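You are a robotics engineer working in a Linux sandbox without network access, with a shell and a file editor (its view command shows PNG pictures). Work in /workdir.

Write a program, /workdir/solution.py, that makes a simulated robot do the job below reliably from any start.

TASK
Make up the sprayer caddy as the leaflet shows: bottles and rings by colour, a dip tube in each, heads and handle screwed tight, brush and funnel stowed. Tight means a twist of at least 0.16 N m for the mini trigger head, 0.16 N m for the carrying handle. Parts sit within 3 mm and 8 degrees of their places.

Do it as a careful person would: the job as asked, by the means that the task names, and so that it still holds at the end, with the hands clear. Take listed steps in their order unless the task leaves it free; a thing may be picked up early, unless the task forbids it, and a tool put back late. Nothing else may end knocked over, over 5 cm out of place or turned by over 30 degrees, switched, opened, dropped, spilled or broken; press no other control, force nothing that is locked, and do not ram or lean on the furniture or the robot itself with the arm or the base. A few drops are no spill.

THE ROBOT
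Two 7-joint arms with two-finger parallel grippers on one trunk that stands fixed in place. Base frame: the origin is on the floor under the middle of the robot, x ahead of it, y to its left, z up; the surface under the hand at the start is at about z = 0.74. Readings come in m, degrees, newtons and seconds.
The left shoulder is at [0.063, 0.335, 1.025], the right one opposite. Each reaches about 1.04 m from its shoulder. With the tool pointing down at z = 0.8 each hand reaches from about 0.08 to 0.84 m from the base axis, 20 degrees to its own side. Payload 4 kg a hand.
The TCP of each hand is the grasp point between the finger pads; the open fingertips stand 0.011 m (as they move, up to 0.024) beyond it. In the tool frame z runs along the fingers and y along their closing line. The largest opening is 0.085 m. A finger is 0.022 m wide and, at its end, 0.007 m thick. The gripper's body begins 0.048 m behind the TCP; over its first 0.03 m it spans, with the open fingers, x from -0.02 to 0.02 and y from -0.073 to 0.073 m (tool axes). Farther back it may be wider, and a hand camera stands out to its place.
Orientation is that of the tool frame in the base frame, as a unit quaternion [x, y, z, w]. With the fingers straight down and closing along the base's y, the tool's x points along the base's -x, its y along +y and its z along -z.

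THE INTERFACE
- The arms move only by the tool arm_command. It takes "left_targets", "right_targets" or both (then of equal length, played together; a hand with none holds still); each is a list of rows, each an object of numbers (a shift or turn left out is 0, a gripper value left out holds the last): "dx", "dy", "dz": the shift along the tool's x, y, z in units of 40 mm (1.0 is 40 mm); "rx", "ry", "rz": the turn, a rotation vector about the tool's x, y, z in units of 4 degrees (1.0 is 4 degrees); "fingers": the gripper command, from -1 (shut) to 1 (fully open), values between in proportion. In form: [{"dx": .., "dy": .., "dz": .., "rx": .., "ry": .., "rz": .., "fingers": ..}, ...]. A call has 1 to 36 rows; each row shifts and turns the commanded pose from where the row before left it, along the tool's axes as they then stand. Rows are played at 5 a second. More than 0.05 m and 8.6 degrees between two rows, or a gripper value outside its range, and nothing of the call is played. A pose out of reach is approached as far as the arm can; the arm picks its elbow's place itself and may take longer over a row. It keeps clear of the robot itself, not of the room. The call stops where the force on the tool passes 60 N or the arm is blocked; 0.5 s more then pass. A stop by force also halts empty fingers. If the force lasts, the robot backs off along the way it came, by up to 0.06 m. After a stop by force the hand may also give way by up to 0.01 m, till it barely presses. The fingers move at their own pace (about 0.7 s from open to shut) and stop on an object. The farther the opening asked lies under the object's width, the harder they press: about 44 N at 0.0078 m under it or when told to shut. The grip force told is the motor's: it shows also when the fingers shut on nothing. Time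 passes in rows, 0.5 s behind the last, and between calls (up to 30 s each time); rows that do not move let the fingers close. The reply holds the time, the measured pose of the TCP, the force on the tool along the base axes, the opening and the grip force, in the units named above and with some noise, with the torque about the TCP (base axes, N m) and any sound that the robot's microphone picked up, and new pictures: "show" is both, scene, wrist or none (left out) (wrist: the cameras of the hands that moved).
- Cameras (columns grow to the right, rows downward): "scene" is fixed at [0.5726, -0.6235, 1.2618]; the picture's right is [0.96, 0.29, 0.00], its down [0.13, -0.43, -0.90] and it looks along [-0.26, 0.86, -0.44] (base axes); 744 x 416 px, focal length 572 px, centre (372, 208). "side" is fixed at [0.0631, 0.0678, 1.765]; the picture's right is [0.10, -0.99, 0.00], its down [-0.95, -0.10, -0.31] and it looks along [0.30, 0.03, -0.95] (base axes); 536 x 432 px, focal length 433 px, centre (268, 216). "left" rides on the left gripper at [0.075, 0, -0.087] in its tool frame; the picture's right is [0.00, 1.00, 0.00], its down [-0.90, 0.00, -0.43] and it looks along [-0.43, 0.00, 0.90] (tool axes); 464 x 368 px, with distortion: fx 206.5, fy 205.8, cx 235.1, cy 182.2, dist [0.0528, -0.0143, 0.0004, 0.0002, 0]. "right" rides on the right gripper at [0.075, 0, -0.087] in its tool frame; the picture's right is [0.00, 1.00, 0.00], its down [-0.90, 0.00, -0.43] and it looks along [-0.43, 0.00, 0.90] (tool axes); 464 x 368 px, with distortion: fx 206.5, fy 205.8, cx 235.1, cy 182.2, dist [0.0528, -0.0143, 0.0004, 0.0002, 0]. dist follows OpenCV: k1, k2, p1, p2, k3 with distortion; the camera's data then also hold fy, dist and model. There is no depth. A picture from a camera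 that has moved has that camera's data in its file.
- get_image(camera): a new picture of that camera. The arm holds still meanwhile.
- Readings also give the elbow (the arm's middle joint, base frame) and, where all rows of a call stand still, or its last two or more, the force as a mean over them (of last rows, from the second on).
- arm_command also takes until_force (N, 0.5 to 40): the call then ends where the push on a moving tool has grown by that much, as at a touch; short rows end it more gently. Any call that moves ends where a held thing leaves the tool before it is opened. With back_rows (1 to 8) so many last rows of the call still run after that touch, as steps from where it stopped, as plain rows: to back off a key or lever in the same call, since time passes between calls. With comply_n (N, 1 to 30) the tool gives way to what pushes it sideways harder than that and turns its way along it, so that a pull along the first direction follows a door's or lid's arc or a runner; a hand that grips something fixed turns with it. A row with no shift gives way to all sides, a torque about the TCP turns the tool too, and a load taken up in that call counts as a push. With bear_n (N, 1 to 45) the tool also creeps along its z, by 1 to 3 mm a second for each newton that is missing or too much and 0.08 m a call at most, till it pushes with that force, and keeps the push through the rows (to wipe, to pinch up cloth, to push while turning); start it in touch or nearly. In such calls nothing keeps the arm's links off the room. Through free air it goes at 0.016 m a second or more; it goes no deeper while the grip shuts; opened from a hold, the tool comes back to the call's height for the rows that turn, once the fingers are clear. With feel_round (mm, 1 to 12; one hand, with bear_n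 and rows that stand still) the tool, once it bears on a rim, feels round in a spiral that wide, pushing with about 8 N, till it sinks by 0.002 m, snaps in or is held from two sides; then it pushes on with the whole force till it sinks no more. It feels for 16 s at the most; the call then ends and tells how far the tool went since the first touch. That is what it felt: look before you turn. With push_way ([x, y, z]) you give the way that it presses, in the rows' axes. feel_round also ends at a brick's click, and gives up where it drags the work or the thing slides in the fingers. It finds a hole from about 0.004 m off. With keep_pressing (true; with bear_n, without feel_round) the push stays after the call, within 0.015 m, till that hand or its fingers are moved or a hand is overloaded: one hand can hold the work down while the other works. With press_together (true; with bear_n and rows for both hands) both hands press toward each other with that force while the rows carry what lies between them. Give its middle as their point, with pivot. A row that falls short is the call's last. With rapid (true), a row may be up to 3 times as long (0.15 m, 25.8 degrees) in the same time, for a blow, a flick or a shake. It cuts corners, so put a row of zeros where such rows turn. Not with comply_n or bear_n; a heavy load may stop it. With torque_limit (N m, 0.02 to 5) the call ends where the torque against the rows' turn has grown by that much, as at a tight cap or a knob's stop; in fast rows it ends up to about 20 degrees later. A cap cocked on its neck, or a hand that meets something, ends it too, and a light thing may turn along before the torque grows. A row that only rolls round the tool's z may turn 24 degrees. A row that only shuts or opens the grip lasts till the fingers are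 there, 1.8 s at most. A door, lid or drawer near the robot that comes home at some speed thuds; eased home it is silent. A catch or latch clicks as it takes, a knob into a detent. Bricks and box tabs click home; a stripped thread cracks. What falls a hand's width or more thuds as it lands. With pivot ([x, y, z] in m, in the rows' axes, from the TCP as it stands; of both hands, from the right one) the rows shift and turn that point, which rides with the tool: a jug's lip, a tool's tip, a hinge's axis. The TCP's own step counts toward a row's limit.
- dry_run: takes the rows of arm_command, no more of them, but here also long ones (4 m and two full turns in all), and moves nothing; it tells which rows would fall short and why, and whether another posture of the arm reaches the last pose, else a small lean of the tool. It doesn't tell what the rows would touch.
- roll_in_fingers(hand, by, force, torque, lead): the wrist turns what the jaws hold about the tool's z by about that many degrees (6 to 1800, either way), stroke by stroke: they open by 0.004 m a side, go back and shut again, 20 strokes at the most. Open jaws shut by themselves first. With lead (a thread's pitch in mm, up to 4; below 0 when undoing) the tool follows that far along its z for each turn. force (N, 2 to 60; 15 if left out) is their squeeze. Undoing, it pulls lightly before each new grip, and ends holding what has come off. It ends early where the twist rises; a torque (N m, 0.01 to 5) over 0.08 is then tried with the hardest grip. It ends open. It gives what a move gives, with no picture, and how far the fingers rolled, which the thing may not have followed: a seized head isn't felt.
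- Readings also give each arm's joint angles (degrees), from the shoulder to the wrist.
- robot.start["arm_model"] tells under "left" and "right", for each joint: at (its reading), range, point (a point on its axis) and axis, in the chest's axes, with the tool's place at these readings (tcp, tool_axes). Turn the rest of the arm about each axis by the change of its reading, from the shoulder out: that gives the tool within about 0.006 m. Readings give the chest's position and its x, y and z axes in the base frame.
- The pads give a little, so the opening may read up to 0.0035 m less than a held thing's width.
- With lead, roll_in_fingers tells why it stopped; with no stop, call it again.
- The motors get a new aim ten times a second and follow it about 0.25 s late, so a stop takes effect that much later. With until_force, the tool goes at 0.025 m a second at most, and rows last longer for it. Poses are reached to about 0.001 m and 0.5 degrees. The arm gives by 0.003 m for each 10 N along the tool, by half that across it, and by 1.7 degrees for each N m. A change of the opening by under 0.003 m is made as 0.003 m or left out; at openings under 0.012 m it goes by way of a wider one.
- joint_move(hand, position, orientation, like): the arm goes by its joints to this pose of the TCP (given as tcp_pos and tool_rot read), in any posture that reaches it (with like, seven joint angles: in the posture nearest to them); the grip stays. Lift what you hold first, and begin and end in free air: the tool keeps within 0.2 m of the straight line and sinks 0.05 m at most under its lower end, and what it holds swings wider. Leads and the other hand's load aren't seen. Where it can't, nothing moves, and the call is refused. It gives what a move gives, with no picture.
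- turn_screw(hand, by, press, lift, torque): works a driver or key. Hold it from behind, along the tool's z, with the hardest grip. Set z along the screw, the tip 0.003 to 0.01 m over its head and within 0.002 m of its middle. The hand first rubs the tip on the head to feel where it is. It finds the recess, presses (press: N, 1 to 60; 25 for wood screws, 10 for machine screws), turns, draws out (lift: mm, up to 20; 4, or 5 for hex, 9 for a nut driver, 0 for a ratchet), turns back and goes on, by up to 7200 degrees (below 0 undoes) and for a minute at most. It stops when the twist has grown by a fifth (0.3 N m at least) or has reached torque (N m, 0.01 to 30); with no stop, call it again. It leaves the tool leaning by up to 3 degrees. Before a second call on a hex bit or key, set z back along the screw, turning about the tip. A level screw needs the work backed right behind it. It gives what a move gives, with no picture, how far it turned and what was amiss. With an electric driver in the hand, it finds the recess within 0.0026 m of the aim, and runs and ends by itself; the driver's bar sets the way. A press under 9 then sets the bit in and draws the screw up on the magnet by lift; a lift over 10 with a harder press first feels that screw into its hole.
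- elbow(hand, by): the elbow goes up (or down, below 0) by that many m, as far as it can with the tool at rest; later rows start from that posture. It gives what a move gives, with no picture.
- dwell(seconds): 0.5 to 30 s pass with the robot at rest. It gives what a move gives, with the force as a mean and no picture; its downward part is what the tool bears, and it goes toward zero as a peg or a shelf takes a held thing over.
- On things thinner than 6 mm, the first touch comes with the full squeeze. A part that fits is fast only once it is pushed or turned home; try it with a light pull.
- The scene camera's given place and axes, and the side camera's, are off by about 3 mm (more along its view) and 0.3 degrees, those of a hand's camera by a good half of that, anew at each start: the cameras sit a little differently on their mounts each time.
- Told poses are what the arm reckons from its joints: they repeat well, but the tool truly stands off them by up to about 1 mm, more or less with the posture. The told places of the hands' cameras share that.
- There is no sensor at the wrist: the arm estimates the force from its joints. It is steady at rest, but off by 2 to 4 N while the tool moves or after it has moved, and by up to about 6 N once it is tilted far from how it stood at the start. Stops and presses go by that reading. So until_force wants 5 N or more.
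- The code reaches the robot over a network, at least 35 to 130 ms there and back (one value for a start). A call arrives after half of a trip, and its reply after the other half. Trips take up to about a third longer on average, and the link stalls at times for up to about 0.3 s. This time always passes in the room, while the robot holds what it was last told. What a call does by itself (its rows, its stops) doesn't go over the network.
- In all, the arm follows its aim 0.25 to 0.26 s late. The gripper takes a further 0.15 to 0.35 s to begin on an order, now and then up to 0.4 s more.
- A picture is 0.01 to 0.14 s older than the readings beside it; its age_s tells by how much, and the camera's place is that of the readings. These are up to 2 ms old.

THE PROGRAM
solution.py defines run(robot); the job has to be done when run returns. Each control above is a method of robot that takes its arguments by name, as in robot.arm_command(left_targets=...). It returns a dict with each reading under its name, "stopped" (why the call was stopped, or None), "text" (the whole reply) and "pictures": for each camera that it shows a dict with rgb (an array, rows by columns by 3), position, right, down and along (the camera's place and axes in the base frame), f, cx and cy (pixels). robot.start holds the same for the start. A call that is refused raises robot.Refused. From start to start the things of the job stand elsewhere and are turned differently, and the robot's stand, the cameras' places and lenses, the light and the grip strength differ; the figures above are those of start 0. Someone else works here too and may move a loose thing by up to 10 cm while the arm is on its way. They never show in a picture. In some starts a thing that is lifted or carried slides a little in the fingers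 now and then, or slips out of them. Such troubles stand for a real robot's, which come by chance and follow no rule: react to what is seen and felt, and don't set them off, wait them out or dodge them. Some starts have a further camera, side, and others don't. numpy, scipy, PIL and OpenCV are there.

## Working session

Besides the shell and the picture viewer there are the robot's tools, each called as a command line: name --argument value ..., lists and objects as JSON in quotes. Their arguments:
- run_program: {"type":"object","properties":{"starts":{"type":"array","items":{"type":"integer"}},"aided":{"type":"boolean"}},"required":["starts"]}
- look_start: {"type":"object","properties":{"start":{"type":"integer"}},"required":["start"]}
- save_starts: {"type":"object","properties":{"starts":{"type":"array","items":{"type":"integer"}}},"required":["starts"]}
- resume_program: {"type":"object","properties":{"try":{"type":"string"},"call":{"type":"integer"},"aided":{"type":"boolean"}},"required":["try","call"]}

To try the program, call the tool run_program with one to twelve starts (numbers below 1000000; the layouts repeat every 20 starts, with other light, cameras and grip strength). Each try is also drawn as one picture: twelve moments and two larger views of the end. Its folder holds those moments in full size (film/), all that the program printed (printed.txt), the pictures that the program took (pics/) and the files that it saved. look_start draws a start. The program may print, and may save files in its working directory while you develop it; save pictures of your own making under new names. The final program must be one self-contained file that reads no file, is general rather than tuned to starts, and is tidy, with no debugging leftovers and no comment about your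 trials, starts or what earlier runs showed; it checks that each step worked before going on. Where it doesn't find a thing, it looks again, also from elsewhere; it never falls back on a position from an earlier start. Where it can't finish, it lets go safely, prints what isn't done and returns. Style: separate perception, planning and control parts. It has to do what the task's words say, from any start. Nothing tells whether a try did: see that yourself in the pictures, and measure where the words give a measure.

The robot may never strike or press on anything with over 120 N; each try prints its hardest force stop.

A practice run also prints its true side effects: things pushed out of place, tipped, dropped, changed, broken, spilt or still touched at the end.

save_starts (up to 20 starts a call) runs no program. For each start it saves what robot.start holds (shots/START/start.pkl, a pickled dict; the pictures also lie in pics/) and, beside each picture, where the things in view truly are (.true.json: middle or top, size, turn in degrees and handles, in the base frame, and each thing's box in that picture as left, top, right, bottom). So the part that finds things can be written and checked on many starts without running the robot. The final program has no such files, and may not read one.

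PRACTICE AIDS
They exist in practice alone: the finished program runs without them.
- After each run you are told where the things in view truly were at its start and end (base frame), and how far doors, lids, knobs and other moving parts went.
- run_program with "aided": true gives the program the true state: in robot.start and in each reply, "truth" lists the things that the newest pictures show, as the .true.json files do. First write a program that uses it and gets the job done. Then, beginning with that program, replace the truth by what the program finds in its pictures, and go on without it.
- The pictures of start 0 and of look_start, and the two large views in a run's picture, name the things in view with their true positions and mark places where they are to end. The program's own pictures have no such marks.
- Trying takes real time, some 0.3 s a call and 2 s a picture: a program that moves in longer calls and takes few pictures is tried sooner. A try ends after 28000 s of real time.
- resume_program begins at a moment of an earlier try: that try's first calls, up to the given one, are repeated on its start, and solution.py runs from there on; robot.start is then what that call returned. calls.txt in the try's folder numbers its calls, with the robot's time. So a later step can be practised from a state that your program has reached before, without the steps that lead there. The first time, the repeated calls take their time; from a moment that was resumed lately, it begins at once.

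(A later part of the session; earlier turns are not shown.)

```bash
cd /workdir; cat src/c3_scene.py src/e3_plan.py
```

```text
# ======================================================================================
# Perception: what is on the table, kept up to date
# ======================================================================================

FIXED = ("unseen", "neighbours", "leaflet")
PERCHES = dict(tube=10 * MM, brush=8 * MM, funnel=8 * MM, head=11 * MM)      # heights in the rack or on a peg
SURE = (0.7, 0.4, 0.25), (0.3, 0.8, 0.5)      # how well (mm, degrees) the pose in the hand of a part that stood is known
UNSURE = (1.2, 0.4, 1.0), (0.7, 3.0, 1.5)     # and that of one that lay, was handed over or has slid


@dataclass
class Bench:
    """The limits of the table top."""
    wall: float             # the y of the wall on the left
    edge: float = None      # the x of the near edge, if that has been seen

    @property
    def bears_from(self):
        """The x from which on the table is sure to be there."""
        return self.edge or 0.33

    @property
    def corners(self):
        return [self.edge or 0.21, -0.32], [0.92, self.wall]


@dataclass
class Hold:
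    """What is known of a part's pose in the hand from the way it was taken."""
    pose: np.ndarray
    spread: tuple
    tolerance: float = 3.0      # pixels by which the part may be off in the next picture without having slid
    taps: int = 0               # tries at the slot's mouth that have missed with this hold
    LEAST_SUPPORT = 0.42


def upright(T, height):
    return pose([*T[:2, 3], height], swing(T[:3, 2], Z) @ T[:3, :3])


def is_at(T, seat, tolerance):
    return gap(T, seat) < tolerance and angle_between(T[:3, 2], Z) < 7


def settle(thing):
    """Puts a thing back on what it rests on, so that errors of height and tilt do not add up from fit to fit."""
    floors = [TABLE + height for height in (0, PERCHES.get(thing.kind, 0)) if abs(thing.pose[2, 3] - TABLE - height) < 4 * MM]
    if floors and angle_between(thing.pose[:3, 2], Z) < 4 and thing.kind != "funnel":
        thing.pose = upright(thing.pose, floors[0])
    else:
        thing.pose = shifted(thing.pose, max(0, TABLE - carry(thing.pose, thing.shape.corners)[:, 2].min()) * Z)
    return thing


class Scene:
    """The things that are known, and how far the caddy has been made up."""

    def __init__(self, bench):
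        self.bench = bench
        self.things = [make("unseen", pose([0, 0, TABLE]))]
        self.last_seen = []     # things that are no longer where they were
        self.slots = [Slot(kind, pocket) for kind in FITS for pocket in (POCKETS if kind in ("bottle", *ON_BOTTLE) else [None])]

    def one(self, kind):
        return next((thing for thing in self.things if thing.kind == kind), None)

    def others(self, *things):
        return [thing for thing in self.things if thing not in things]

    def load(self, hand):
        return next((thing for thing in self.things if thing.hand == hand), None)

    @property
    def seated(self):
        return [slot.part for slot in self.slots if slot.part]

    @property
    def resting(self):
        return [thing for thing in self.things if not thing.hand]

    def loose(self, kind, colour=None):
        return [thing for thing in self.others(*self.seated) if (thing.kind, thing.colour) == (kind, colour)]

    def slot(self, kind, pocket):
        return next(slot for slot in self.slots if (slot.kind, slot.pocket) == (kind, pocket))

    def stack(self, slot):
        """The parts in the slot's pocket."""
        return [other.part for other in self.slots if other.pocket == slot.pocket and other.part]

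    def area(self, centre=(0.5, 0.1), reach=1.0):
        """The corners of the part of the table that lies round a point."""
        return np.clip(np.array(centre)[:2] + [[-reach], [reach]], *self.bench.corners)

    def seat(self, slot):
        """The pose of a part that has just been set into the slot."""
        return self.one("caddy").pose @ pose([*slot.spot, slot.height])

    def reseat(self):
        """Lets the parts in the caddy follow it."""
        for slot in self.slots:
            if slot.part:
                slot.part.pose = self.seat(slot) @ pose(-slot.sunk * Z, turn(Z, slot.spin))

    def made_up(self, place):
        """The caddy together with what has been put in, as one thing."""
        parts = [(slot.kind, slot.colour, (*slot.spot, slot.height - slot.sunk), slot.spin)
                 for slot in self.slots if slot.part]
        return Thing("caddy", made_up_shape(tuple(parts)), place)

    def put_in(self, slot, part, place):
        slot.part, slot.wound, part.hand = part, 0.0, None
        slot.spin = heading((invert(self.seat(slot)) @ place)[:3, 0])
        if slot.kind == "bottle":
            slot.spin -= wrap(slot.spin, 90)
        self.reseat()

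    def lose(self, thing):
        """Forgets a thing's place; the parts in the caddy go with it."""
        self.things = self.others(thing, *self.seated * (thing.kind == "caddy"))
        self.last_seen.append(thing)

    def vacate(self, slot):
        """Notes that the slot's part is not where it was put."""
        self.lose(slot.part)
        slot.part, slot.done = None, False

    def add(self, thing):
        """Takes in a thing that has been found. One that stands on a thread of its kind may have caught, so it stays there."""
        self.things.append(settle(make(thing.kind, thing.pose, thing.colour)))
        if thing.kind == "caddy":
            self.things += self.seated
            self.reseat()
        elif thing.kind == "rack" and not self.one("neighbours"):
            self.things.append(make("neighbours", thing.pose))
        for slot in self.slots if self.one("caddy") else ():
            if slot.fit.thread and slot.kind == thing.kind and not slot.part and is_at(thing.pose, self.seat(slot), 7 * MM):
                self.put_in(slot, self.things[-1], thing.pose)

    def usual_places(self, kind):
        rack = self.one("rack")
        places = np.array([rack.pose @ pose(np.array(place) * MM) for place in RACK_PLACES.get(kind, []) if rack])
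        return places[is_vacant(make(kind, np.eye(4)), places, self.things)] if len(places) else []

    def find(self, views, kind, colour=None, area=None, fallen=False):
        """Searches the views for one more thing of a kind, and adds it if the sighting that is returned is credible.

        A fallen thing may have come to rest on others, at any angle, or in one of its own slots.
        """
        thing = self.made_up(np.eye(4)) if kind == "caddy" else make(kind, np.eye(4), colour)
        guesses, floors = list(self.usual_places(kind)), [TABLE + 4 * MM * (kind == "head")]
        if fallen and self.one("caddy"):
            floors += [TABLE + height for height in (0.035, 0.06, 0.085, 0.11)]
            guesses += [self.seat(slot) for slot in self.slots if (slot.kind, slot.colour, slot.part) == (kind, colour, None)]
        for place in self.usual_places(kind) if kind != "funnel" else ():
            sighting = examine(Evidence(views, self.things), thing.at(place), (3, 3, 0.7), 0.01)
            if sighting.credible:
                break
        else:
            sighting = search(views, self.things, thing, self.area() if area is None else area, floors, guesses, fallen)
        if sighting.credible:
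            self.add(sighting.thing)
        return sighting

    def recheck(self, thing, views, near):
        """Tells whether a resting thing may still be there. Good views of it, or a clear shift, correct its pose."""
        if thing.kind == "caddy":
            self.reseat()
        evidence = Evidence(views, self.others(thing))
        trusted = near and (stands(thing) or len(views) > 1)
        sighting = examine(evidence, thing.at(thing.pose), *freedom(thing))
        in_sight = sighting.in_sight or sighting.edges > 100
        if in_sight and (sighting.support < 0.62 or (trusted and thing.kind == "head")):
            sighting = polish(evidence, sighting, *freedom(thing), tries=2 * (sighting.support < 0.62))
        has_shifted = np.linalg.norm((sighting.thing.centre - thing.centre)[:2]) > 5 * MM
        if sighting.credible and (trusted or has_shifted):
            thing.pose = sighting.thing.pose
            settle(thing)
            self.reseat()
        return sighting.credible or not in_sight or (sighting.support > 0.44 and not has_shifted)

    def review(self, views, focus, reach=0.05):
        """Fits the things round a point anew and glances at the others; those that have gone are lost and returned."""
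        gone = []
        for thing in self.others(*self.seated):
            if thing.hand or thing.kind in FIXED:
                continue
            near = thing.shape.distance(carry(invert(thing.pose), [focus]))[0] <= reach
            if not near:
                if len(views) > 1 or thing.kind in ("tube", "brush") or not views[0].covers(*views[0].project(thing.centre), 10):
                    continue
                match, seen = Evidence(views, self.others(thing)).match(thing, thing.pose[None])
                if seen[0] < 0.4 or match[0] > -0.25:
                    continue
            if not self.recheck(thing, views, near):
                gone.append(thing)
        for thing in gone:
            self.lose(thing)
        return gone

    def measure_load(self, part, view, hold):
        """Fits a held part in its hand. It is near the pose in which it was taken, unless it has slid since."""
        evidence = Evidence([view], self.others(part))
        down = np.abs(view.tools[part.hand][2, :3]) * [1, 0, 1]
        pinch = (fingertip(view.openings[part.hand]) - 5 * MM) * Z

        def refit(T, shift=(2, 0.5, 2), tilt=(0.7, 3, 1), blurs=(2, 1.3, 0.9, 0.7)):
            return examine(evidence, part.at(T, part.hand), shift, tilt, pinch, blurs)

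        best = examine(evidence, part.at(hold.pose, part.hand), *hold.spread, blurs=(2, 1.3, 0.9, 0.7))
        slid = refit(part.pose, np.hypot(0.5, 4 * down), (0.7, 10, 1), (3, 2, 1.3, 0.9, 0.7))
        if best.support < 0.6 or view.shift(part, (slid if slid.quality > best.quality + 0.04 else best).thing) > hold.tolerance:
            starts = np.array([shifted(turned(part.pose, Y, angle, pinch), 4.5 * MM * way)
                               for angle in range(-72, 73, 4) for way in (0 * X, X, -X, Z, -Z, 2.2 * down)])
            rough = [refit(T, blurs=(2.5, 1.2)) for T in starts[np.argsort(-evidence.match(part, starts)[0])[:70]]]
            starts = [option.thing.pose for option in sorted(rough, key=lambda option: -option.weight)]
            slid = max([slid] + [refit(T) for T in distinct(part, starts, 2.5 * MM, 5)],
                       key=lambda option: option.weight - 0.06 * best.edges * ramp(view.shift(part, option.thing), 2.5, 5))
            shift = view.shift(part, slid.thing)
            if shift > hold.tolerance and slid.weight > best.weight + best.edges * np.interp(shift, [2.5, 5], [-0.02, 0.06]):
                best, hold.pose, hold.spread = slid, slid.thing.pose, UNSURE
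        if best.support > Hold.LEAST_SUPPORT:
            part.pose, hold.tolerance = best.thing.pose, 1.6
        return best

    def measure_offered(self, part, views):
        """Fits a held part as the other hand's camera sees it, and returns that sighting."""
        evidence, spread = Evidence(views, self.others(part)), (3, min(6, np.degrees(0.004 / part.shape.radius)))
        sighting = examine(evidence, part.at(part.pose, part.hand), *spread, blurs=(4, 3, 2, 1.3, 0.9, 0.7))
        return polish(evidence, sighting, *spread, tries=2 + 5 * (sighting.support < 0.65))

    def aim(self, slot, views):
        """The slot's seat as the views show it. A bottle has play in its pocket, and so has the tube in the bottle."""
        self.reseat()
        seat = self.seat(slot)
        if slot.kind in ON_BOTTLE:
            stack = self.stack(slot)
            unknowns = [Unknown(part, (1.0, 1.0, 0.7), (0.01, 0.01, 1.5)) for part in stack]
            fit_edges(unknowns, views, self.things, blurs=(2, 1.3, 0.9, 0.7))
            shares = [dict(bottle=1.0, ring=0.5, tube=2.0)[part.kind] for part in stack]
            seat[:2, 3] = np.average([part.pose[:2, 3] for part in stack], axis=0, weights=shares)
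            self.reseat()
        return seat

    def has_risen(self, slot, view, rise):
        """Whether the view shows the ring under a slot so much higher than it should sit."""
        ring, evidence = self.slot("ring", slot.pocket).part, Evidence([view], self.others(*self.resting))
        low, high = (evidence.match(ring, shifted(ring.pose, height * Z)[None])[0][0] for height in (0, rise))
        return high > low

    def inspect(self, slot, views):
        """Tells whether the slot's part is seen where it belongs. Of a screwed part, it also measures the spin."""
        self.reseat()
        part, evidence = slot.part, Evidence(views, self.others(slot.part))
        spread = (1.5, 1.5, 2), (1.5, 1.5, 8 if slot.fit.thread else 2)
        sighting = examine(evidence, part.at(part.pose), *spread)
        if slot.fit.thread and sighting.support < 0.55:
            sighting = max((examine(evidence, part.at(part.pose @ spin), *spread) for spin in spins(0)), key=lambda s: s.support)
        found = sighting.thing.pose
        if slot.fit.thread and sighting.credible:
            slot.spin = heading((invert(self.seat(slot)) @ found)[:3, 0])
            self.reseat()
        return sighting.support > 0.45 and is_at(found, part.pose, 4 * MM)
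# ======================================================================================
# Planning: bringing a part from where it is to where it belongs
# ======================================================================================

BACK_OFF = 0.045        # how far from a grasp the open hand stands before it goes in
HOVER = 0.006           # how far over its slot's mouth a part is lined up
TIGHTENING = dict(left=1, right=-1)     # the way the last joint goes while it tightens a thread
MEETING_POINTS = np.array([[0.46, 0.03, 1.01], [0.52, 0.0, 1.03], [0.44, -0.04, 1.04]])


@dataclass(eq=False)
class Stop:
    """A hand at a resting part, to take it or to leave it there."""
    hand: str
    grasp: Grasp
    place: np.ndarray           # the part's pose
    cost: float
    opening: float = None       # of the hand while it comes or goes empty
    rise: float = None          # the part moves straight up or down by this much
    way: np.ndarray = None      # and above that, by this vector from or to the open
    in_slot: bool = False

    @property
    def tool(self):
        return self.place @ self.grasp.tool

    @property
    def backed_off(self):
        return advanced(self.tool, -BACK_OFF)

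    @property
    def lifted(self):
        return shifted(self.tool, self.rise * Z)

    @property
    def clear(self):
        return shifted(self.lifted, self.way)


@dataclass(eq=False)
class Meeting:
    """One hand passing a part to the other."""
    taker: str
    grasp: Grasp                # the taker's
    place: np.ndarray           # the part's pose
    cost: float


@dataclass
class Plan:
    """How a whole way to the slot begins: the grip, and where the part goes from there."""
    cost: float = np.inf
    start: Stop = None
    step: object = None         # a Stop or a Meeting


def cheapest(options, default=None):
    return min(options, key=lambda option: option.cost, default=default)


def are_near(tools, T):
    """For each tool pose, whether it is much the same as the given one."""
    alike = np.einsum("nij,ij->n", tools[:, :3, :3], T[:3, :3]) > 1 + 2 * np.cos(np.radians(25))
    return alike & (np.linalg.norm(tools[:, :3, 3] - T[:3, 3], axis=1) < 0.025)


@lru_cache(maxsize=4096)
def side_by_side(kind, held, grasp):
    """The ways in which a second hand can take its grasp while the first has the part, with their costs."""
    found = []
    giver, taker = (whole_hand(g.width + 0.014) for g in (held, grasp))
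    for spin in spins(KINDS[kind].turns, 12):
        tool = spin @ grasp.tool
        room = FAR if angle_between(tool[:3, 2], held.tool[:3, 2]) > 60 else 0
        for giver_back, taker_back in ((0, 0), (0, 0.02), (0.02, 0), (0, BACK_OFF), (BACK_OFF, 0)):
            other = Thing("gripper", giver, advanced(held.tool, -giver_back))
            room = separation(taker, advanced(tool, -taker_back), [other], room)
        if room > 4 * MM:
            found.append((0.5 * ramp(room, 0.012, 0.004), Grasp(tool, grasp.width, grasp.cost, grasp.final)))
    return sorted(found, key=lambda entry: entry[0])


class Planner:
    """Chooses hands and grasps for one part: straight to its slot, by a handover, or by setting it down on the way."""

    HANDOVER_COST, SET_DOWN_COST = 1.2, 1.8

    def __init__(self, arms, things, bench, joints, part, least_room=1.5 * MM, misses=()):
        self.arms, self.bench, self.joints, self.part, self.least_room = arms, bench, joints, part, least_room
        self.misses = misses        # tool poses at which a step has failed
        self.things = [thing for thing in things if thing is not part and not thing.hand]
        self.nodes = list(itertools.product(HANDS, grasps_of(part.kind)))
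        self.spaces = {hand: Space(arms[hand], self.things, bench, arms[OTHER[hand]].trunk) for hand in HANDS}
        self.meetings = {}

    def complete(self, stop, rise, ways):
        """Checks the stop for room and works out how the hand comes and goes; False if there is too little."""
        space, grasp, tool = self.spaces[stop.hand], stop.grasp, stop.tool
        rooms = []
        for play in (0.007, 0.004):
            shape = whole_hand(grasp.width + 2 * play)
            room = space.room(shape, tool)
            if room > self.least_room:
                room = min([room] + [space.room(shape, advanced(tool, -BACK_OFF * k / 3)) for k in (1, 2, 3)])
            rooms.append((min(room, 3 * MM) + play / 4, room, grasp.width + 2 * play))
            if room > 3 * MM:
                break
        _, room, stop.opening = max(rooms)
        if room < self.least_room:
            return False
        stop.rise = rise
        room = min([room] + [space.room(whole_hand(grasp.width), T) for T in line(tool, stop.lifted, 0.015)])
        load = self.part.at(invert(grasp.tool))
        for stop.way in ways if room > self.least_room else ():
            way_room = min(min(space.room(whole_hand(grasp.width), T), separation(load.shape, T @ load.pose, self.things))
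                           for T in line(stop.lifted, stop.clear, 0.01))
            if way_room > self.least_room and space.arm.solve(stop.clear)[1][0] > 1:
                stop.cost += 0.6 * ramp(min(room, way_room), 5 * MM, 0) + 0.15 * (stop.opening < grasp.width + 0.01)
                return True
        return False

    def stops(self, nodes, places, rise, ways=(0.02 * Z,), preference=None):
        """For each (hand, grasp) that can work at one of the places, its best stop."""
        found = {}
        for hand in HANDS:
            arm, space = self.arms[hand], self.spaces[hand]
            options = [Stop(hand, grasp, place, grasp.cost) for owner, grasp in nodes if owner == hand for place in places]
            options = [stop for stop in options if stop.tool[2, 2] < 0.1
                       and space.bounds(whole_hand(stop.grasp.width + 0.008), stop.tool) > self.least_room]
            if not options:
                continue
            tools = np.array([[stop.tool, stop.backed_off, shifted(stop.tool, (rise + 0.02) * Z)] for stop in options])
            q, margins = arm.solve(tools)
            elbow_room = space.elbow_room(q).reshape(-1, 3).min(axis=1)
            q, margins = q.reshape(-1, 3, 7), margins.reshape(-1, 3).min(axis=1)
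            good = (margins > 1) & (elbow_room > 0.012) & (np.ptp(q, axis=1).max(axis=1) < 60)
            costs = 0.4 * ramp(margins, 14, 0) + 0.2 * (1 + tools[:, 0, 2, 2]) + 0.3 * ramp(elbow_room, 0.035, 0.012)
            costs += 0.4 * ramp(np.abs(tools[:, 0, 1, 3] - arm.shoulder[1]), 0.45, 0.7)
            costs += preference(options, q[:, 0]) if preference else np.abs(q[:, 0, 6] - self.joints[hand][6]) / 1200
            costs += 0.3 * sum(are_near(tools[:, 0], miss) for miss in self.misses) ** 2
            for k in np.flatnonzero(good)[np.argsort(costs[good])]:
                stop, node = options[k], (hand, options[k].grasp)
                stop.cost += costs[k]
                rivals = found.get(node, [])
                if len(rivals) < 3 and all(stop.cost < rival.cost - 0.1 for rival in rivals) and self.complete(stop, rise, ways):
                    found[node] = rivals + [stop]
        return {node: cheapest(stops) for node, stops in found.items()}

    def picks(self, nodes, place):
        """The stops at which the part can be taken from a place and lifted free of what it rests in."""
        heights = np.arange(0.012, 0.13, 0.004)
        free = (h for h in heights if separation(self.part.shape, shifted(place, h * Z), self.things) > 4 * MM)
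        return self.stops(nodes, place @ spins(KINDS[self.part.kind].turns), next(free, heights[-1]) + 4 * MM)

    def fittings(self, slot, seat, nodes):
        """The stops at which the part can go into its slot."""
        ways = [0.02 * Z]
        if slot.fit.slide:
            ways = [0.07 * Z, 0.07 * seat[:3, 1] * np.sign(slot.spot[1]) + 0.01 * Z]
        elif slot.kind == "handle":
            sides = sorted((sign * axis for axis in seat[:3, :2].T for sign in (1, -1)), key=lambda side: side @ [1, 0.5, 0])
            ways = [0.1 * Z] + [0.12 * side + 0.01 * Z for side in sides[:2]]

        def room_to_tighten(options, q):
            """The last joint should have far to go, and a nozzle or the handle's bar should end up clear of the holes."""
            costs = np.abs(q[:, 6] + 130 * TIGHTENING[options[0].hand]) / 1000
            ends = np.array([heading(seat[:3, :2].T @ stop.place[:3, 0]) for stop in options]) - slot.fit.winding
            if slot.kind == "handle":
                return costs + 0.8 * ramp(np.abs(wrap(ends - 5, 180)), 10, 70)
            hole = np.array(BRUSH_HOLE if slot.spot[1] > 0 else FUNNEL_HOLE) * MM
            return costs + 0.4 * ramp(np.abs(wrap(ends - 25 - heading(hole - slot.spot))), 100, 50)

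        ends = self.stops([node for node in nodes if node[1].final],
                          shifted(seat, slot.fit.slide * Z) @ spins(4 if slot.kind == "bottle" else 0),
                          slot.fit.depth - slot.fit.slide + HOVER, ways, room_to_tighten if slot.fit.thread else None)
        for stop in ends.values():
            stop.in_slot = True
        return ends

    def meeting(self, giver, held, grasp):
        """Where in the air the other hand can take the part over with the grasp; None if nowhere."""
        taker, best = OTHER[giver], None
        for tightness, turned_grasp in side_by_side(self.part.kind, held, grasp)[:4]:
            grasps = {giver: held, taker: turned_grasp}
            across = unit(grasps["right"].tool[:3, 2] - grasps["left"].tool[:3, 2])
            middle = (held.tool[:3, 3] + turned_grasp.tool[:3, 3]) / 2
            turns = [turn(Z, yaw) @ turn(X, lean) @ turn(Y, roll) @ swing(across, Y)
                     for yaw in (0, -25, 25) for lean in (0, -20, 20) for roll in range(0, 360, 20)]
            places = np.array([pose(point - R @ middle, R) for R in turns for point in MEETING_POINTS
                               if max(R[2] @ g.tool[:3, 2] for g in grasps.values()) < 0.1]).reshape(-1, 4, 4)
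            if not len(places):
                continue
            costs, postures = np.full(len(places), tightness), {}
            for hand, g in grasps.items():
                postures[hand], margins = self.arms[hand].solve(places @ g.tool)
                costs += 0.3 * ramp(margins, 30, 8) + 0.15 * (1 + (places @ g.tool)[:, 2, 2]) + 99 * (margins < 8)
                costs += np.abs(postures[hand][:, 6] - self.joints[hand][6]) / 2000
            for k in np.argsort(costs)[:12]:
                if costs[k] < (best.cost if best else 9) and self.can_meet(places[k], grasps, {h: postures[h][k] for h in HANDS}):
                    best = Meeting(taker, turned_grasp, places[k], costs[k])
                    break
        return best

    def can_meet(self, place, grasps, postures):
        for hand, other in OTHER.items():
            arm, tool = self.arms[hand], place @ grasps[hand].tool
            space = Space(arm, self.things, self.bench, self.arms[other].balls(postures[other])[0])
            tools = [tool, advanced(tool, -BACK_OFF - 0.02)]
            q, margins = arm.solve(tools)
            if (margins.min() < 4 or space.elbow_room(q).min() < FAR
                    or min(space.room(whole_hand(grasps[hand].width + 0.014), T) for T in tools) < FAR):
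                return False
        return separation(self.part.shape, place, self.things) >= FAR

    def connect(self, starts, ends):
        """The cheapest way from a start to an end, both given by (hand, grasp), with one handover at most."""
        best = cheapest((Plan(starts[node].cost + ends[node].cost, starts[node], ends[node])
                         for node in starts if node in ends), Plan())
        pairs = [(start.cost + end.cost + self.HANDOVER_COST, start, end)
                 for start, end in itertools.product(starts.values(), ends.values()) if start.hand != end.hand]
        for cost, start, end in sorted(pairs, key=lambda pair: pair[0])[:80]:
            if cost < best.cost - 0.3:
                key = start.hand, start.grasp, end.grasp
                if key not in self.meetings:
                    self.meetings[key] = self.meeting(*key)
                if self.meetings[key] and cost + self.meetings[key].cost < best.cost:
                    best = Plan(cost + self.meetings[key].cost, start, self.meetings[key])
        return best

    def from_rest(self, place, ends):
        """The picks at a place, and the best plan that begins with one of them."""
        starts = self.picks(list(ends), place)
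        if cheapest((Plan(starts[node].cost + ends[node].cost) for node in starts), Plan()).cost > self.HANDOVER_COST + 0.3:
            starts |= self.picks([node for node in self.nodes if node not in ends], place)
        return starts, self.connect(starts, ends)

    def free_spots(self, count):
        """Points on the table with much room round them, the roomiest first."""
        edge, wall = self.bench.bears_from, self.bench.wall
        spots = box(np.arange(edge + 0.07, 0.66, 0.015), np.arange(-0.1, wall - 0.08, 0.015), [TABLE])
        room = np.minimum(0.1, np.minimum(wall - 0.04 - spots[:, 1], spots[:, 0] - edge - 0.02))
        for thing, height in itertools.product(self.things, (0.01, 0.1)):
            room = np.minimum(room, thing.shape.distance(carry(invert(thing.pose), spots + height * Z)))
        room -= 0.05 * np.linalg.norm(spots[:, :2] - [0.45, 0.15], axis=1)
        chosen = []
        for spot in spots[np.argsort(-room)]:
            if len(chosen) < count and all(np.linalg.norm(spot - other) > 0.07 for other in chosen):
                chosen.append(spot)
        return chosen

    def set_downs(self, nodes, spots=3, sector=360):
        """Stops at which the part can be left on the table, grouped by spot, way of resting and sector of its heading."""
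        kind, shape = KINDS[self.part.kind], self.part.shape
        for spot, up, first in itertools.product(self.free_spots(spots), kind.ups[:kind.steady], range(0, 360, sector)):
            places = []
            for yaw, spin in itertools.product(range(first, first + sector, 30), spins(1 if up[2] > 0.99 else kind.turns, 2)):
                R = turn(Z, yaw) @ swing(up, Z) @ spin[:3, :3]
                places.append(pose(spot - [*(R @ shape.centre)[:2], (shape.corners @ R[2]).min()], R))
            places = [place for place in places if separation(shape, place, self.things) > 0.015
                      and carry(place, shape.corners)[:, 0].min() > self.bench.bears_from + 0.02]
            yield self.stops(nodes, places, 0.015)

    def detour(self, starts, ends):
        """The cheapest plan that sets the part down and takes it up anew."""
        def by_way_of(stops, rival):
            first = cheapest((Plan(starts[node].cost + stop.cost + self.SET_DOWN_COST, starts[node], stop)
                              for node, stop in stops.items()), Plan())
            if first.cost >= rival.cost - 0.6:
                return rival
            first.cost += self.from_rest(first.step.place, ends)[1].cost
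            return cheapest([rival, first])

        best = Plan()
        nodes = sorted(starts, key=lambda node: starts[node].cost)[:12]
        for stops in self.set_downs(nodes):
            best = by_way_of(stops, best)
        for stops in self.set_downs(nodes, 6, 60):
            if best.start:
                break
            best = by_way_of(stops, best)
        return best

    def plan(self, slot, seat, held=None, detours=True):
        """The plan for a resting part, or for one that is held with a grasp."""
        if held:
            node = self.part.hand, held
            starts = {node: Stop(*node, None, 0.0)}
            best = self.connect(starts, self.fittings(slot, seat, [node]))
            if best.cost < held.cost + self.HANDOVER_COST:
                return best
            ends = self.fittings(slot, seat, self.nodes)
            best = cheapest([best, self.connect(starts, ends)])
        else:
            ends = self.fittings(slot, seat, self.nodes)
            starts, best = self.from_rest(self.part.pose, ends)
        if detours and ends and best.cost > self.HANDOVER_COST + self.SET_DOWN_COST + 0.5:
            best = cheapest([best, self.detour(starts, ends)])
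        return best
```

```bash
cd /workdir; cat src/c1_vision.py src/e2_grasps.py
```

```text
# ======================================================================================
# Perception: pictures
# ======================================================================================

TABLE = 0.74


def ramp(values, start, end):
    return np.clip((values - start) / (end - start), 0, 1)


def sample(image, pixels):
    """Bilinear values of an image at (..., 2) pixel positions."""
    flat = pixels.reshape(-1, 2).astype(np.float32)
    padded = np.vstack([flat, np.zeros((-len(flat) % 256, 2), np.float32)]).reshape(-1, 256, 2)
    values = cv2.remap(image, padded, None, cv2.INTER_LINEAR, borderMode=cv2.BORDER_REPLICATE)
    return values.reshape(-1, *image.shape[2:])[:len(flat)].reshape(pixels.shape[:-1] + image.shape[2:])


class View:
    """A picture with its camera's pose and the state of both hands when it was taken."""

    # Tones with a hue: middle and half width of the hue in degrees, and the saturation from which they count.
    HUES = dict(red=(2, 10, 0.35), orange=(21, 9, 0.70), wood=(29, 10, 0.33), yellow=(49, 9, 0.40),
                green=(126, 28, 0.20), teal=(178, 20, 0.30), blue=(221, 18, 0.30))

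    def __init__(self, picture, mount_error, hand, tools, openings, table_colour=None):
        self.rgb = picture["rgb"]
        self.size = np.array(self.rgb.shape[1::-1])
        axes = orthonormal(np.array([picture["right"], picture["down"], picture["along"]]).T)
        self.pose = pose(picture["position"], axes) @ mount_error
        self.focal = np.array([picture["f"], picture.get("fy", picture["f"])])
        self.middle = np.array([picture["cx"], picture["cy"]]) - 0.5
        self.distortion = np.array(picture.get("dist", np.zeros(5)), float)
        self.hand, self.tools, self.openings = hand, dict(tools), dict(openings)
        self.table_colour = self._measure_table(table_colour)
        self._tones = {}

    @property
    def eye(self):
        return self.pose[:3, 3]

    def project(self, points):
        """Pixel positions and depths of points given in the base frame."""
        local = (points - self.eye) @ self.pose[:3, :3]
        depth = local[..., 2]
        xy = local[..., :2] / np.maximum(depth, 0.01)[..., None]
        r2 = np.minimum(np.sum(xy * xy, axis=-1, keepdims=True), 2.5)
        k1, k2, p1, p2 = self.distortion[:4]
        xy = xy * (1 + r2 * (k1 + k2 * r2) + 2 * (xy @ [[p2], [p1]])) + r2 * [p2, p1]
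        return xy * self.focal + self.middle, depth

    def covers(self, pixels, depth, border=2):
        return (depth > 0.02) & np.all((pixels > border) & (pixels < self.size - 1 - border), axis=-1)

    def placed(self, thing):
        """The thing's pose in the base frame at the time of the picture."""
        return self.tools[thing.hand] @ thing.pose if thing.hand else thing.pose

    def shift(self, thing, moved):
        """How far the picture of a thing moves with it, in pixels."""
        A, B = self.placed(thing), self.placed(moved)
        if not KINDS[thing.kind].turns:
            B = pose(B[:3, 3], swing(A[:3, 2], B[:3, 2]) @ A[:3, :3])
        before, after = (self.project(carry(T, thing.shape.probes))[0] for T in (A, B))
        return np.sqrt(np.mean(np.sum((after - before) ** 2, axis=1)))

    @cached_property
    def grippers(self):
        return [Thing("gripper", hand_shape(round(self.openings[hand], 3), hand != self.hand), np.eye(4), hand=hand)
                for hand in self.tools]

    def hidden(self, points, things, slack=0.35 * MM):
        """Which points lie behind one of the things."""
        hidden = np.zeros(len(points), bool)
        for thing in things:
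            back = invert(self.placed(thing))
            eye, local = carry(back, self.eye), carry(back, points)
            rays = local - eye
            share = np.clip(rays @ (thing.shape.centre - eye) / np.sum(rays * rays, axis=1), 0, 1)
            near = np.linalg.norm(eye + share[:, None] * rays - thing.shape.centre, axis=1) < thing.shape.radius
            near &= ~hidden
            if near.any():
                hidden[near] = thing.shape.hides(eye, local[near], slack)
        return hidden

    def silhouette(self, things, tones=None, grow=2):
        """The pixels that the things cover; with tones, only their solids of these tones."""
        mask = np.zeros(self.rgb.shape[:2], np.uint8)
        for thing in things:
            for solid in thing.shape.faces:
                if tones is None or solid.tone in tones:
                    pixels, depth = self.project(carry(self.placed(thing), solid.corners))
                    if depth.min() > 0.012:
                        cv2.fillConvexPoly(mask, cv2.convexHull(np.round(pixels).astype(np.int32)), 1)
        return cv2.dilate(mask, np.ones((2 * grow + 1,) * 2, np.uint8)) > 0

    @cached_property
    def masked(self):
        return self.silhouette(self.grippers, grow=3)

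    def _measure_table(self, before):
        """The colour of the bare table, which is the white balance of this picture."""
        points = box(np.arange(0.3, 0.72, 0.006), np.arange(-0.25, 0.47, 0.006), [TABLE])
        pixels, depth = self.project(points)
        pixels = pixels[self.covers(pixels, depth)].astype(int)
        pixels = pixels[~self.masked[pixels[:, 1], pixels[:, 0]]]
        colours = np.log(self.rgb[pixels[:, 1], pixels[:, 0]] + 4.0)
        colours = colours[np.ptp(colours, axis=1) < 0.5]
        if len(colours) < 300:
            return before if before is not None else np.median(self.rgb, axis=(0, 1))
        colour = np.median(colours, axis=0) if before is None else np.log(before + 4.0)
        for _ in range(3):
            offsets = colours - colour
            alike = offsets[(np.ptp(offsets, axis=1) < 0.09) & (np.abs(offsets.mean(axis=1)) < 0.45)]
            if len(alike) > 150:
                colour = colour + np.median(alike, axis=0)
        return np.exp(colour) - 4.0

    def _hue_saturation_value(self):
        return cv2.split(cv2.cvtColor((self.rgb / self.table_colour).astype(np.float32), cv2.COLOR_RGB2HSV))

    def _table_level(self, saturation, value):
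        """The brightness of the table round each pixel, shadows and all."""
        small = value[2::4, 2::4]
        plain = (saturation[2::4, 2::4] < 0.12) & (small > 0.7) & (small < 1.55) & ~self.masked[2::4, 2::4]
        level = np.full_like(small, 2.0)
        for _ in range(4):
            weight = (plain & (small < 1.18 * level)).astype(np.float32)
            total, count = (cv2.GaussianBlur(layer, (0, 0), 6) for layer in (small * weight, weight))
            level = (total + 0.02) / (count + 0.02)
        return cv2.resize(level, tuple(self.size))

    def tone(self, name):
        """How well each pixel fits a tone, from 0 to 255."""
        if name not in self._tones:
            hue, saturation, value = self._hue_saturation_value()
            if name in self.HUES:
                middle, width, least = self.HUES[name]
                fit = (ramp(np.abs(wrap(hue - middle)), width + 4, width - 3)
                       * ramp(saturation, least - 0.1, least + 0.08) * ramp(value, 0.12, 0.25))
                if name == "wood":
                    fit *= ramp(saturation, 0.9, 0.78)
                fit = cv2.morphologyEx(fit.astype(np.float32), cv2.MORPH_CLOSE, np.ones((3, 3), np.uint8))
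            elif name == "milky":
                fit = (0.55 * self.tone("pale") + 0.45 * self.tone("white")) / 255
            elif name == "pale":
                fit = ramp(value, 0.5, 0.8) * ramp(saturation, 0.35, 0.2)
            elif name == "print":
                paper = cv2.morphologyEx(cv2.blur(value, (3, 3)), cv2.MORPH_CLOSE, np.ones((61, 61), np.uint8))
                fit = ramp(cv2.blur(value, (5, 5)) / np.maximum(paper, 0.8), 0.85, 0.65)
            elif name == "white":
                fit = ramp(value / self._table_level(saturation, value), 1.03, 1.25) * ramp(saturation, 0.3, 0.18)
            else:
                fit = ramp(value, *((0.55, 0.38) if name == "black" else (0.7, 0.3))) * ramp(saturation * value, 0.2, 0.12)
            self._tones[name] = (255 * fit).astype(np.uint8)
        return self._tones[name]


# ======================================================================================
# Perception: fitting the edges of models to pictures
# ======================================================================================

def visible_edges(view, thing, others, step=2.5):
    """Points along the thing's visible edges: place, pixel, outward normal in the picture, depth and tone."""
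    T = view.placed(thing)
    edges, owners, sharp = thing.shape.edges
    to_eye = unit(carry(invert(T), view.eye) - edges[:, 0])
    facing = np.einsum("nkj,nj->nk", edges[:, 2:], to_eye)
    outline = facing[:, 0] * facing[:, 1] < 0
    keep = outline | (sharp & (facing.min(axis=1) > 0.1))
    edges, owners, outline, facing = edges[keep], owners[keep], outline[keep], facing[keep]
    starts, ends = carry(T, edges[:, 0]), carry(T, edges[:, 1])
    lengths = np.linalg.norm(view.project(ends)[0] - view.project(starts)[0], axis=1).clip(0, 400)
    limits = np.r_[0, np.cumsum(lengths)]
    step = max(step, limits[-1] / 600)
    marks = np.arange(step / 2, limits[-1], step)
    index = np.searchsorted(limits, marks) - 1
    along = (ends - starts)[index]
    points = starts[index] + along * ((marks - limits[index]) / lengths[index])[:, None]
    pixels, depth = view.project(points)
    normals = unit(view.project(points + 0.2 * MM * unit(along))[0] - pixels) @ [[0, 1], [-1, 0]]
    outward = np.sum(edges[:, 2:] * np.abs(facing[:, ::-1, None]), axis=1)[index] @ T[:3, :3].T
    normals *= np.sign(np.sum((view.project(points + 0.2 * MM * unit(outward))[0] - pixels) * normals, axis=1) + 1e-9)[:, None]
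    keep = view.covers(pixels, depth, 4)
    keep[keep] = ~view.hidden(points[keep], [thing])
    keep[keep] = ~view.hidden(points[keep], [other for other in others if other is not thing])
    if thing.kind != "fingers":
        keep[keep] = ~view.hidden(points[keep], view.grippers, slack=-1 * MM)
    else:
        local = carry(invert(T), points)
        keep &= (local[:, 2] > thing.shape.low[2] + 0.1 * MM) | (local[:, 0] > thing.shape.high[0] - 0.1 * MM)
    if not thing.hand:
        keep &= points[:, 2] > TABLE - 3 * MM
    shaded = ("white", "milky") if thing.hand else ()
    tones = np.array([None if face.tone in shaded else face.tone for face in thing.shape.faces], object)[owners]
    is_mark = owners >= len(thing.shape.solids)
    tones[~outline & ~is_mark] = None
    return points[keep], pixels[keep], normals[keep], depth[keep], tones[index][keep]


def edge_candidates(view, pixels, normals, tones, reach):
    """Offsets along the normals, in pixels, where the picture has an edge, and how much each one counts."""
    offsets = np.arange(-reach - 1.5, reach + 1.6, 0.5)
    line = pixels[:, None] + offsets[:, None] * normals[:, None]
    beside = (normals @ [[0, 1], [-1, 0]])[:, None]
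    image = view.rgb.astype(np.float32)
    profile = sum(sample(image, line + k * beside) for k in (-1, 0, 1)) / 3
    contrast = np.linalg.norm(profile[:, 3:] - profile[:, :-3], axis=2)
    before, peak, after = contrast[:, :-2], contrast[:, 1:-1], contrast[:, 2:]
    places = (offsets[:-3] + 0.75)[1:-1] + 0.25 * np.clip((after - before) / np.maximum(2 * peak - before - after, 1e-6), -1, 1)
    relative = peak / (profile.mean(axis=2)[:, 2:-3] + 40)
    weights = np.where((peak > before) & (peak >= after), ramp(relative, 0.025, 0.16), 0)
    neighbours = cv2.dilate(peak.astype(np.float32), np.ones((1, 11), np.uint8))
    weights *= ramp(peak / np.maximum(neighbours, 1e-6), 0.15, 0.6)
    best = np.argsort(-weights, axis=1)[:, :5]
    places, weights = np.take_along_axis(places, best, 1), np.take_along_axis(weights, best, 1)
    drop = np.zeros_like(weights)
    for tone in set(tones) - {None}:
        rows = tones == tone
        spots = pixels[rows, None] + places[rows, :, None] * normals[rows, None]
        inside, outside = (sample(view.tone(tone), spots + k * normals[rows, None]) / 255 for k in (-1.7, 1.7))
        drop[rows] = inside - outside
    return places, weights * np.interp(drop, [-0.5, 0, 0.5], [0.15, 0.45, 1.0])


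@dataclass(eq=False)
class Unknown:
    """A thing whose pose is sought, with the spread (mm and degrees, along its frame's parent axes) it may have."""
    thing: Thing
    shift: tuple
    tilt: tuple
    pivot: np.ndarray = None
    support: float = 0.0      # share of its visible edges that the pictures bear out
    seen: int = 0             # number of visible edge points
    per_view: dict = field(default_factory=dict)


def nudge(T, change, pivot):
    R = Rotation.from_rotvec(change[3:]).as_matrix()
    return pose(pivot + R @ (T[:3, 3] - pivot) + change[:3], R @ T[:3, :3])


def fit_edges(unknowns, views, others=(), floating=(), blurs=(3.0, 2.0, 1.3, 0.9, 0.7)):
    """Moves the unknowns' things so that their edges meet the pictures' edges.

    The cameras of the floating views may move a little too, so that these only tell how the things stand to each other.
    """
    floating = list(floating)
    things = [unknown.thing for unknown in unknowns]
    others = things + [other for other in others if other not in things]
    spreads = [np.r_[np.broadcast_to(u.shift, 3) * MM, np.radians(np.broadcast_to(u.tilt, 3))] for u in unknowns]
    spreads += [np.r_[[1.5 * MM] * 3, [np.radians(0.15)] * 3]] * len(floating)
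    prior = np.concatenate(spreads) ** -2.0
    moved = np.zeros(len(prior))
    pivots = [u.thing.centre if u.pivot is None else np.array(u.pivot, float) for u in unknowns]
    for blur in blurs:
        blocks = []
        for (k, unknown), view in itertools.product(enumerate(unknowns), views):
            thing = unknown.thing
            points, pixels, normals, depth, tones = visible_edges(view, thing, others)
            if not len(points):
                continue
            rays = (pixels - view.middle) / view.focal
            pull = np.c_[normals, -np.sum(normals * rays, axis=1)] @ view.pose[:3, :3].T * (view.focal[0] / depth)[:, None]
            parent = view.tools[thing.hand] if thing.hand else np.eye(4)
            J = np.zeros((len(points), len(prior)))
            J[:, 6 * k:6 * k + 3] = pull @ parent[:3, :3]
            J[:, 6 * k + 3:6 * k + 6] = np.cross(points - carry(parent, pivots[k]), pull) @ parent[:3, :3]
            if view in floating and thing.hand != view.hand:
                v = 6 * (len(unknowns) + floating.index(view))
                J[:, v:v + 6] = -np.hstack([pull, np.cross(points - view.eye, pull)])
            blocks.append((unknown, view, J, *edge_candidates(view, pixels, normals, tones, np.ceil(2.5 * blur))))
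        if not blocks:
            break
        J, places, weights = (np.vstack([block[i] for block in blocks]) for i in (2, 3, 4))
        change = np.zeros(len(prior))
        for _ in range(6):
            odds = weights * np.exp(-0.5 * ((places - (J @ change)[:, None]) / blur) ** 2)
            total = odds.sum(axis=1)
            target = np.sum(odds * places, axis=1) / np.maximum(total, 1e-9)
            weighted = J.T * total / (total + 0.12) / (0.5 + 0.6 * blur) ** 2
            change = np.linalg.solve(weighted @ J + np.diag(prior), weighted @ target - prior * moved)
        moved += change
        for k, thing in enumerate(things):
            thing.pose = nudge(thing.pose, change[6 * k:6 * k + 6], pivots[k])
            pivots[k] = pivots[k] + change[6 * k:6 * k + 3]
        for k, view in enumerate(floating, len(things)):
            view.pose = nudge(view.pose, change[6 * k:6 * k + 6], view.eye)
    for unknown in unknowns:
        unknown.per_view = {}
    for unknown, view, J, places, weights in blocks:
        met = ramp(weights, 0.03, 0.3) * np.exp(-0.5 * ((places - (J @ change)[:, None]) / 0.8) ** 2)
        unknown.per_view[view] = (met.max(axis=1).mean(), len(met))
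    for unknown in unknowns:
        unknown.seen = sum(count for _, count in unknown.per_view.values())
        unknown.support = sum(share * count for share, count in unknown.per_view.values()) / max(unknown.seen, 1)


# ======================================================================================
# Planning: grasps
# ======================================================================================

@dataclass(eq=False)
class Grasp:
    tool: np.ndarray    # the tool's pose in the part's frame
    width: float
    cost: float
    final: bool         # whether the part can be fitted with it


def pinches(width, edge, tilts, sides=(0,), end=1, overlap=6.0, offset=0.0, cost=0.0, final=False):
    """Grasps across a part's z axis, given in millimetres.

    The fingers come from the top (end 1) or the bottom (end -1), lean by the tilt, and reach as far as the edge.
    Coming from the side, they pass the axis by the overlap. The offset moves them along their closing line.
    """
    grasps = []
    for tilt, side, flip in itertools.product(tilts, sides, (1, -1)):
        radial, closing = turn(Z, side).T[:2]
        sin, cos = np.sin(np.radians(tilt)), np.cos(np.radians(tilt))
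        approach, across = sin * radial - end * cos * Z, cos * radial + end * sin * Z
        corner = np.interp(tilt, [0, 15, 45, 70, 90], [-11, -5, 0, overlap / 2, overlap]) * radial + edge * Z
        tcp = (corner + 11 * across + offset * closing) * MM - fingertip(width * MM) * approach
        axes = np.array([np.cross(flip * closing, approach), flip * closing, approach]).T
        grasps.append(Grasp(pose(tcp, axes), width * MM, cost + (tilt / 100 if final else 0), final))
    return grasps


def clamps(width, middle, closing, overlap=4.0, cost=0.0):
    """Grasps from both sides (y) of a part, closing along its x or z through a point, given in millimetres."""
    grasps = []
    for side, lean, flip in itertools.product((1, -1), (0, 20, -20, 40, -40), (1, -1)):
        approach = turn(closing, lean) @ (side * Y)
        tcp = (np.array(middle) + overlap * approach) * MM - fingertip(width * MM) * approach
        axes = np.array([np.cross(flip * closing, approach), flip * closing, approach]).T
        grasps.append(Grasp(pose(tcp, axes), width * MM, cost + abs(lean) / 200, False))
    return grasps


def shows_end(shape, grasp):
    """How much the hand's own camera sees of the end of the part that goes in first."""
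    end = shape.corners[shape.corners[:, 2] < shape.low[2] + 4 * MM]
    in_tool = carry(invert(grasp.tool), end)
    in_camera = carry(invert(CAMERA), in_tool)
    seen = np.abs(in_camera[:, 1]) < 0.8 * in_camera[:, 2]
    seen &= ~hand_shape(round(grasp.width, 3), False).hides(CAMERA[:3, 3], in_tool)
    return (seen & ~shape.hides(carry(grasp.tool, CAMERA[:3, 3]), end)).mean()


@lru_cache(maxsize=None)
def grasps_of(kind):
    around = range(0, 360, 30)
    if kind == "bottle":
        grasps = (pinches(42, 48, (0, 15, 30, 45), final=True)
                  + pinches(19.4, 84, (0, 15, 30), sides=(0, 30, 60), cost=0.6, final=True)
                  + pinches(42, 8, (70, 90), overlap=10, cost=0.2) + pinches(42, 30, (70, 90), overlap=10, end=-1, cost=0.2))
    elif kind == "ring":
        grasps = pinches(32, 1.8, (0, 10, 20, 30, 45), final=True)
    elif kind == "tube":
        grasps = (pinches(12, 87.5, (0, 12, 24, 36), final=True) + pinches(12, 87.5, (60, 90), overlap=4, cost=0.3)
                  + pinches(13, 82, (60, 90), end=-1, overlap=4, cost=0.3) + pinches(4.2, 25, (90,), overlap=2, cost=0.5))
    elif kind == "brush":
        grasps = (pinches(14.7, 80, (0, 15, 30, 45, 60), final=True) + pinches(14.7, 88, (30, 45, 60), cost=0.3, final=True)
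                  + pinches(11.8, 10, (70, 90), overlap=4, cost=0.2) + pinches(11.8, 45, (45, 70), end=-1, overlap=4, cost=0.2))
    elif kind == "funnel":
        grasps = (pinches(44, 55, (0, 20, 40, 60), final=True) + pinches(4.6, 56, (0,), offset=19.7, cost=0.3, final=True)
                  + pinches(44, 55, (90,), overlap=8, cost=0.2) + pinches(8.6, 26, (45, 70, 90), end=-1, overlap=4, cost=0.3)
                  + pinches(44, 68, (45, 70), end=-1, cost=0.4))
    elif kind == "handle":
        grasps = pinches(16.2, 131, (0,), final=True) + pinches(16.2, 131, (25, 45), sides=(0, 180), cost=0.3)
        for edge in (40, 65, 90):
            grasps += pinches(14, edge, (50, 70, 90), around, cost=abs(edge - 65) / 200)
            grasps += pinches(14, edge + 22, (50, 70), around, end=-1, cost=abs(edge - 65) / 200)
    else:
        grasps = (pinches(18.4, 29, (0,), final=True)
                  + pinches(18.4, 29, (25, 45, 70, 90), sides=(0, 180), overlap=10, cost=0.4)
                  + pinches(27, 8, (45, 70, 90), range(0, 360, 15), end=-1, overlap=7, cost=0.25)
                  + pinches(27, 14, (0, 25, 45, 70, 90), range(0, 360, 15), end=-1, overlap=7)
                  + pinches(27, 11, (70, 90), range(0, 360, 15), end=-1, overlap=3, cost=0.35)
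                  + pinches(27, 1, (45, 70), around, overlap=7, cost=0.3)
                  + clamps(45.8, (2, 0, 22.9), Z, cost=0.3) + clamps(49.5, (9.8, 0, 38), X, cost=0.5))
    shape = shape_of(kind, "red")
    part = [Thing(kind, shape, np.eye(4))]
    grasps = [grasp for grasp in grasps if grasp.width < 5 * MM and kind == "funnel"
              or separation(whole_hand(grasp.width + 0.008), grasp.tool, part) > 1 * MM]
    shown = {grasp: shows_end(shape, grasp) for grasp in grasps if grasp.final}
    for grasp, share in shown.items():
        grasp.cost += 0.7 * ramp(share / max(shown.values()), 0.65, 0.1)
    return grasps
```

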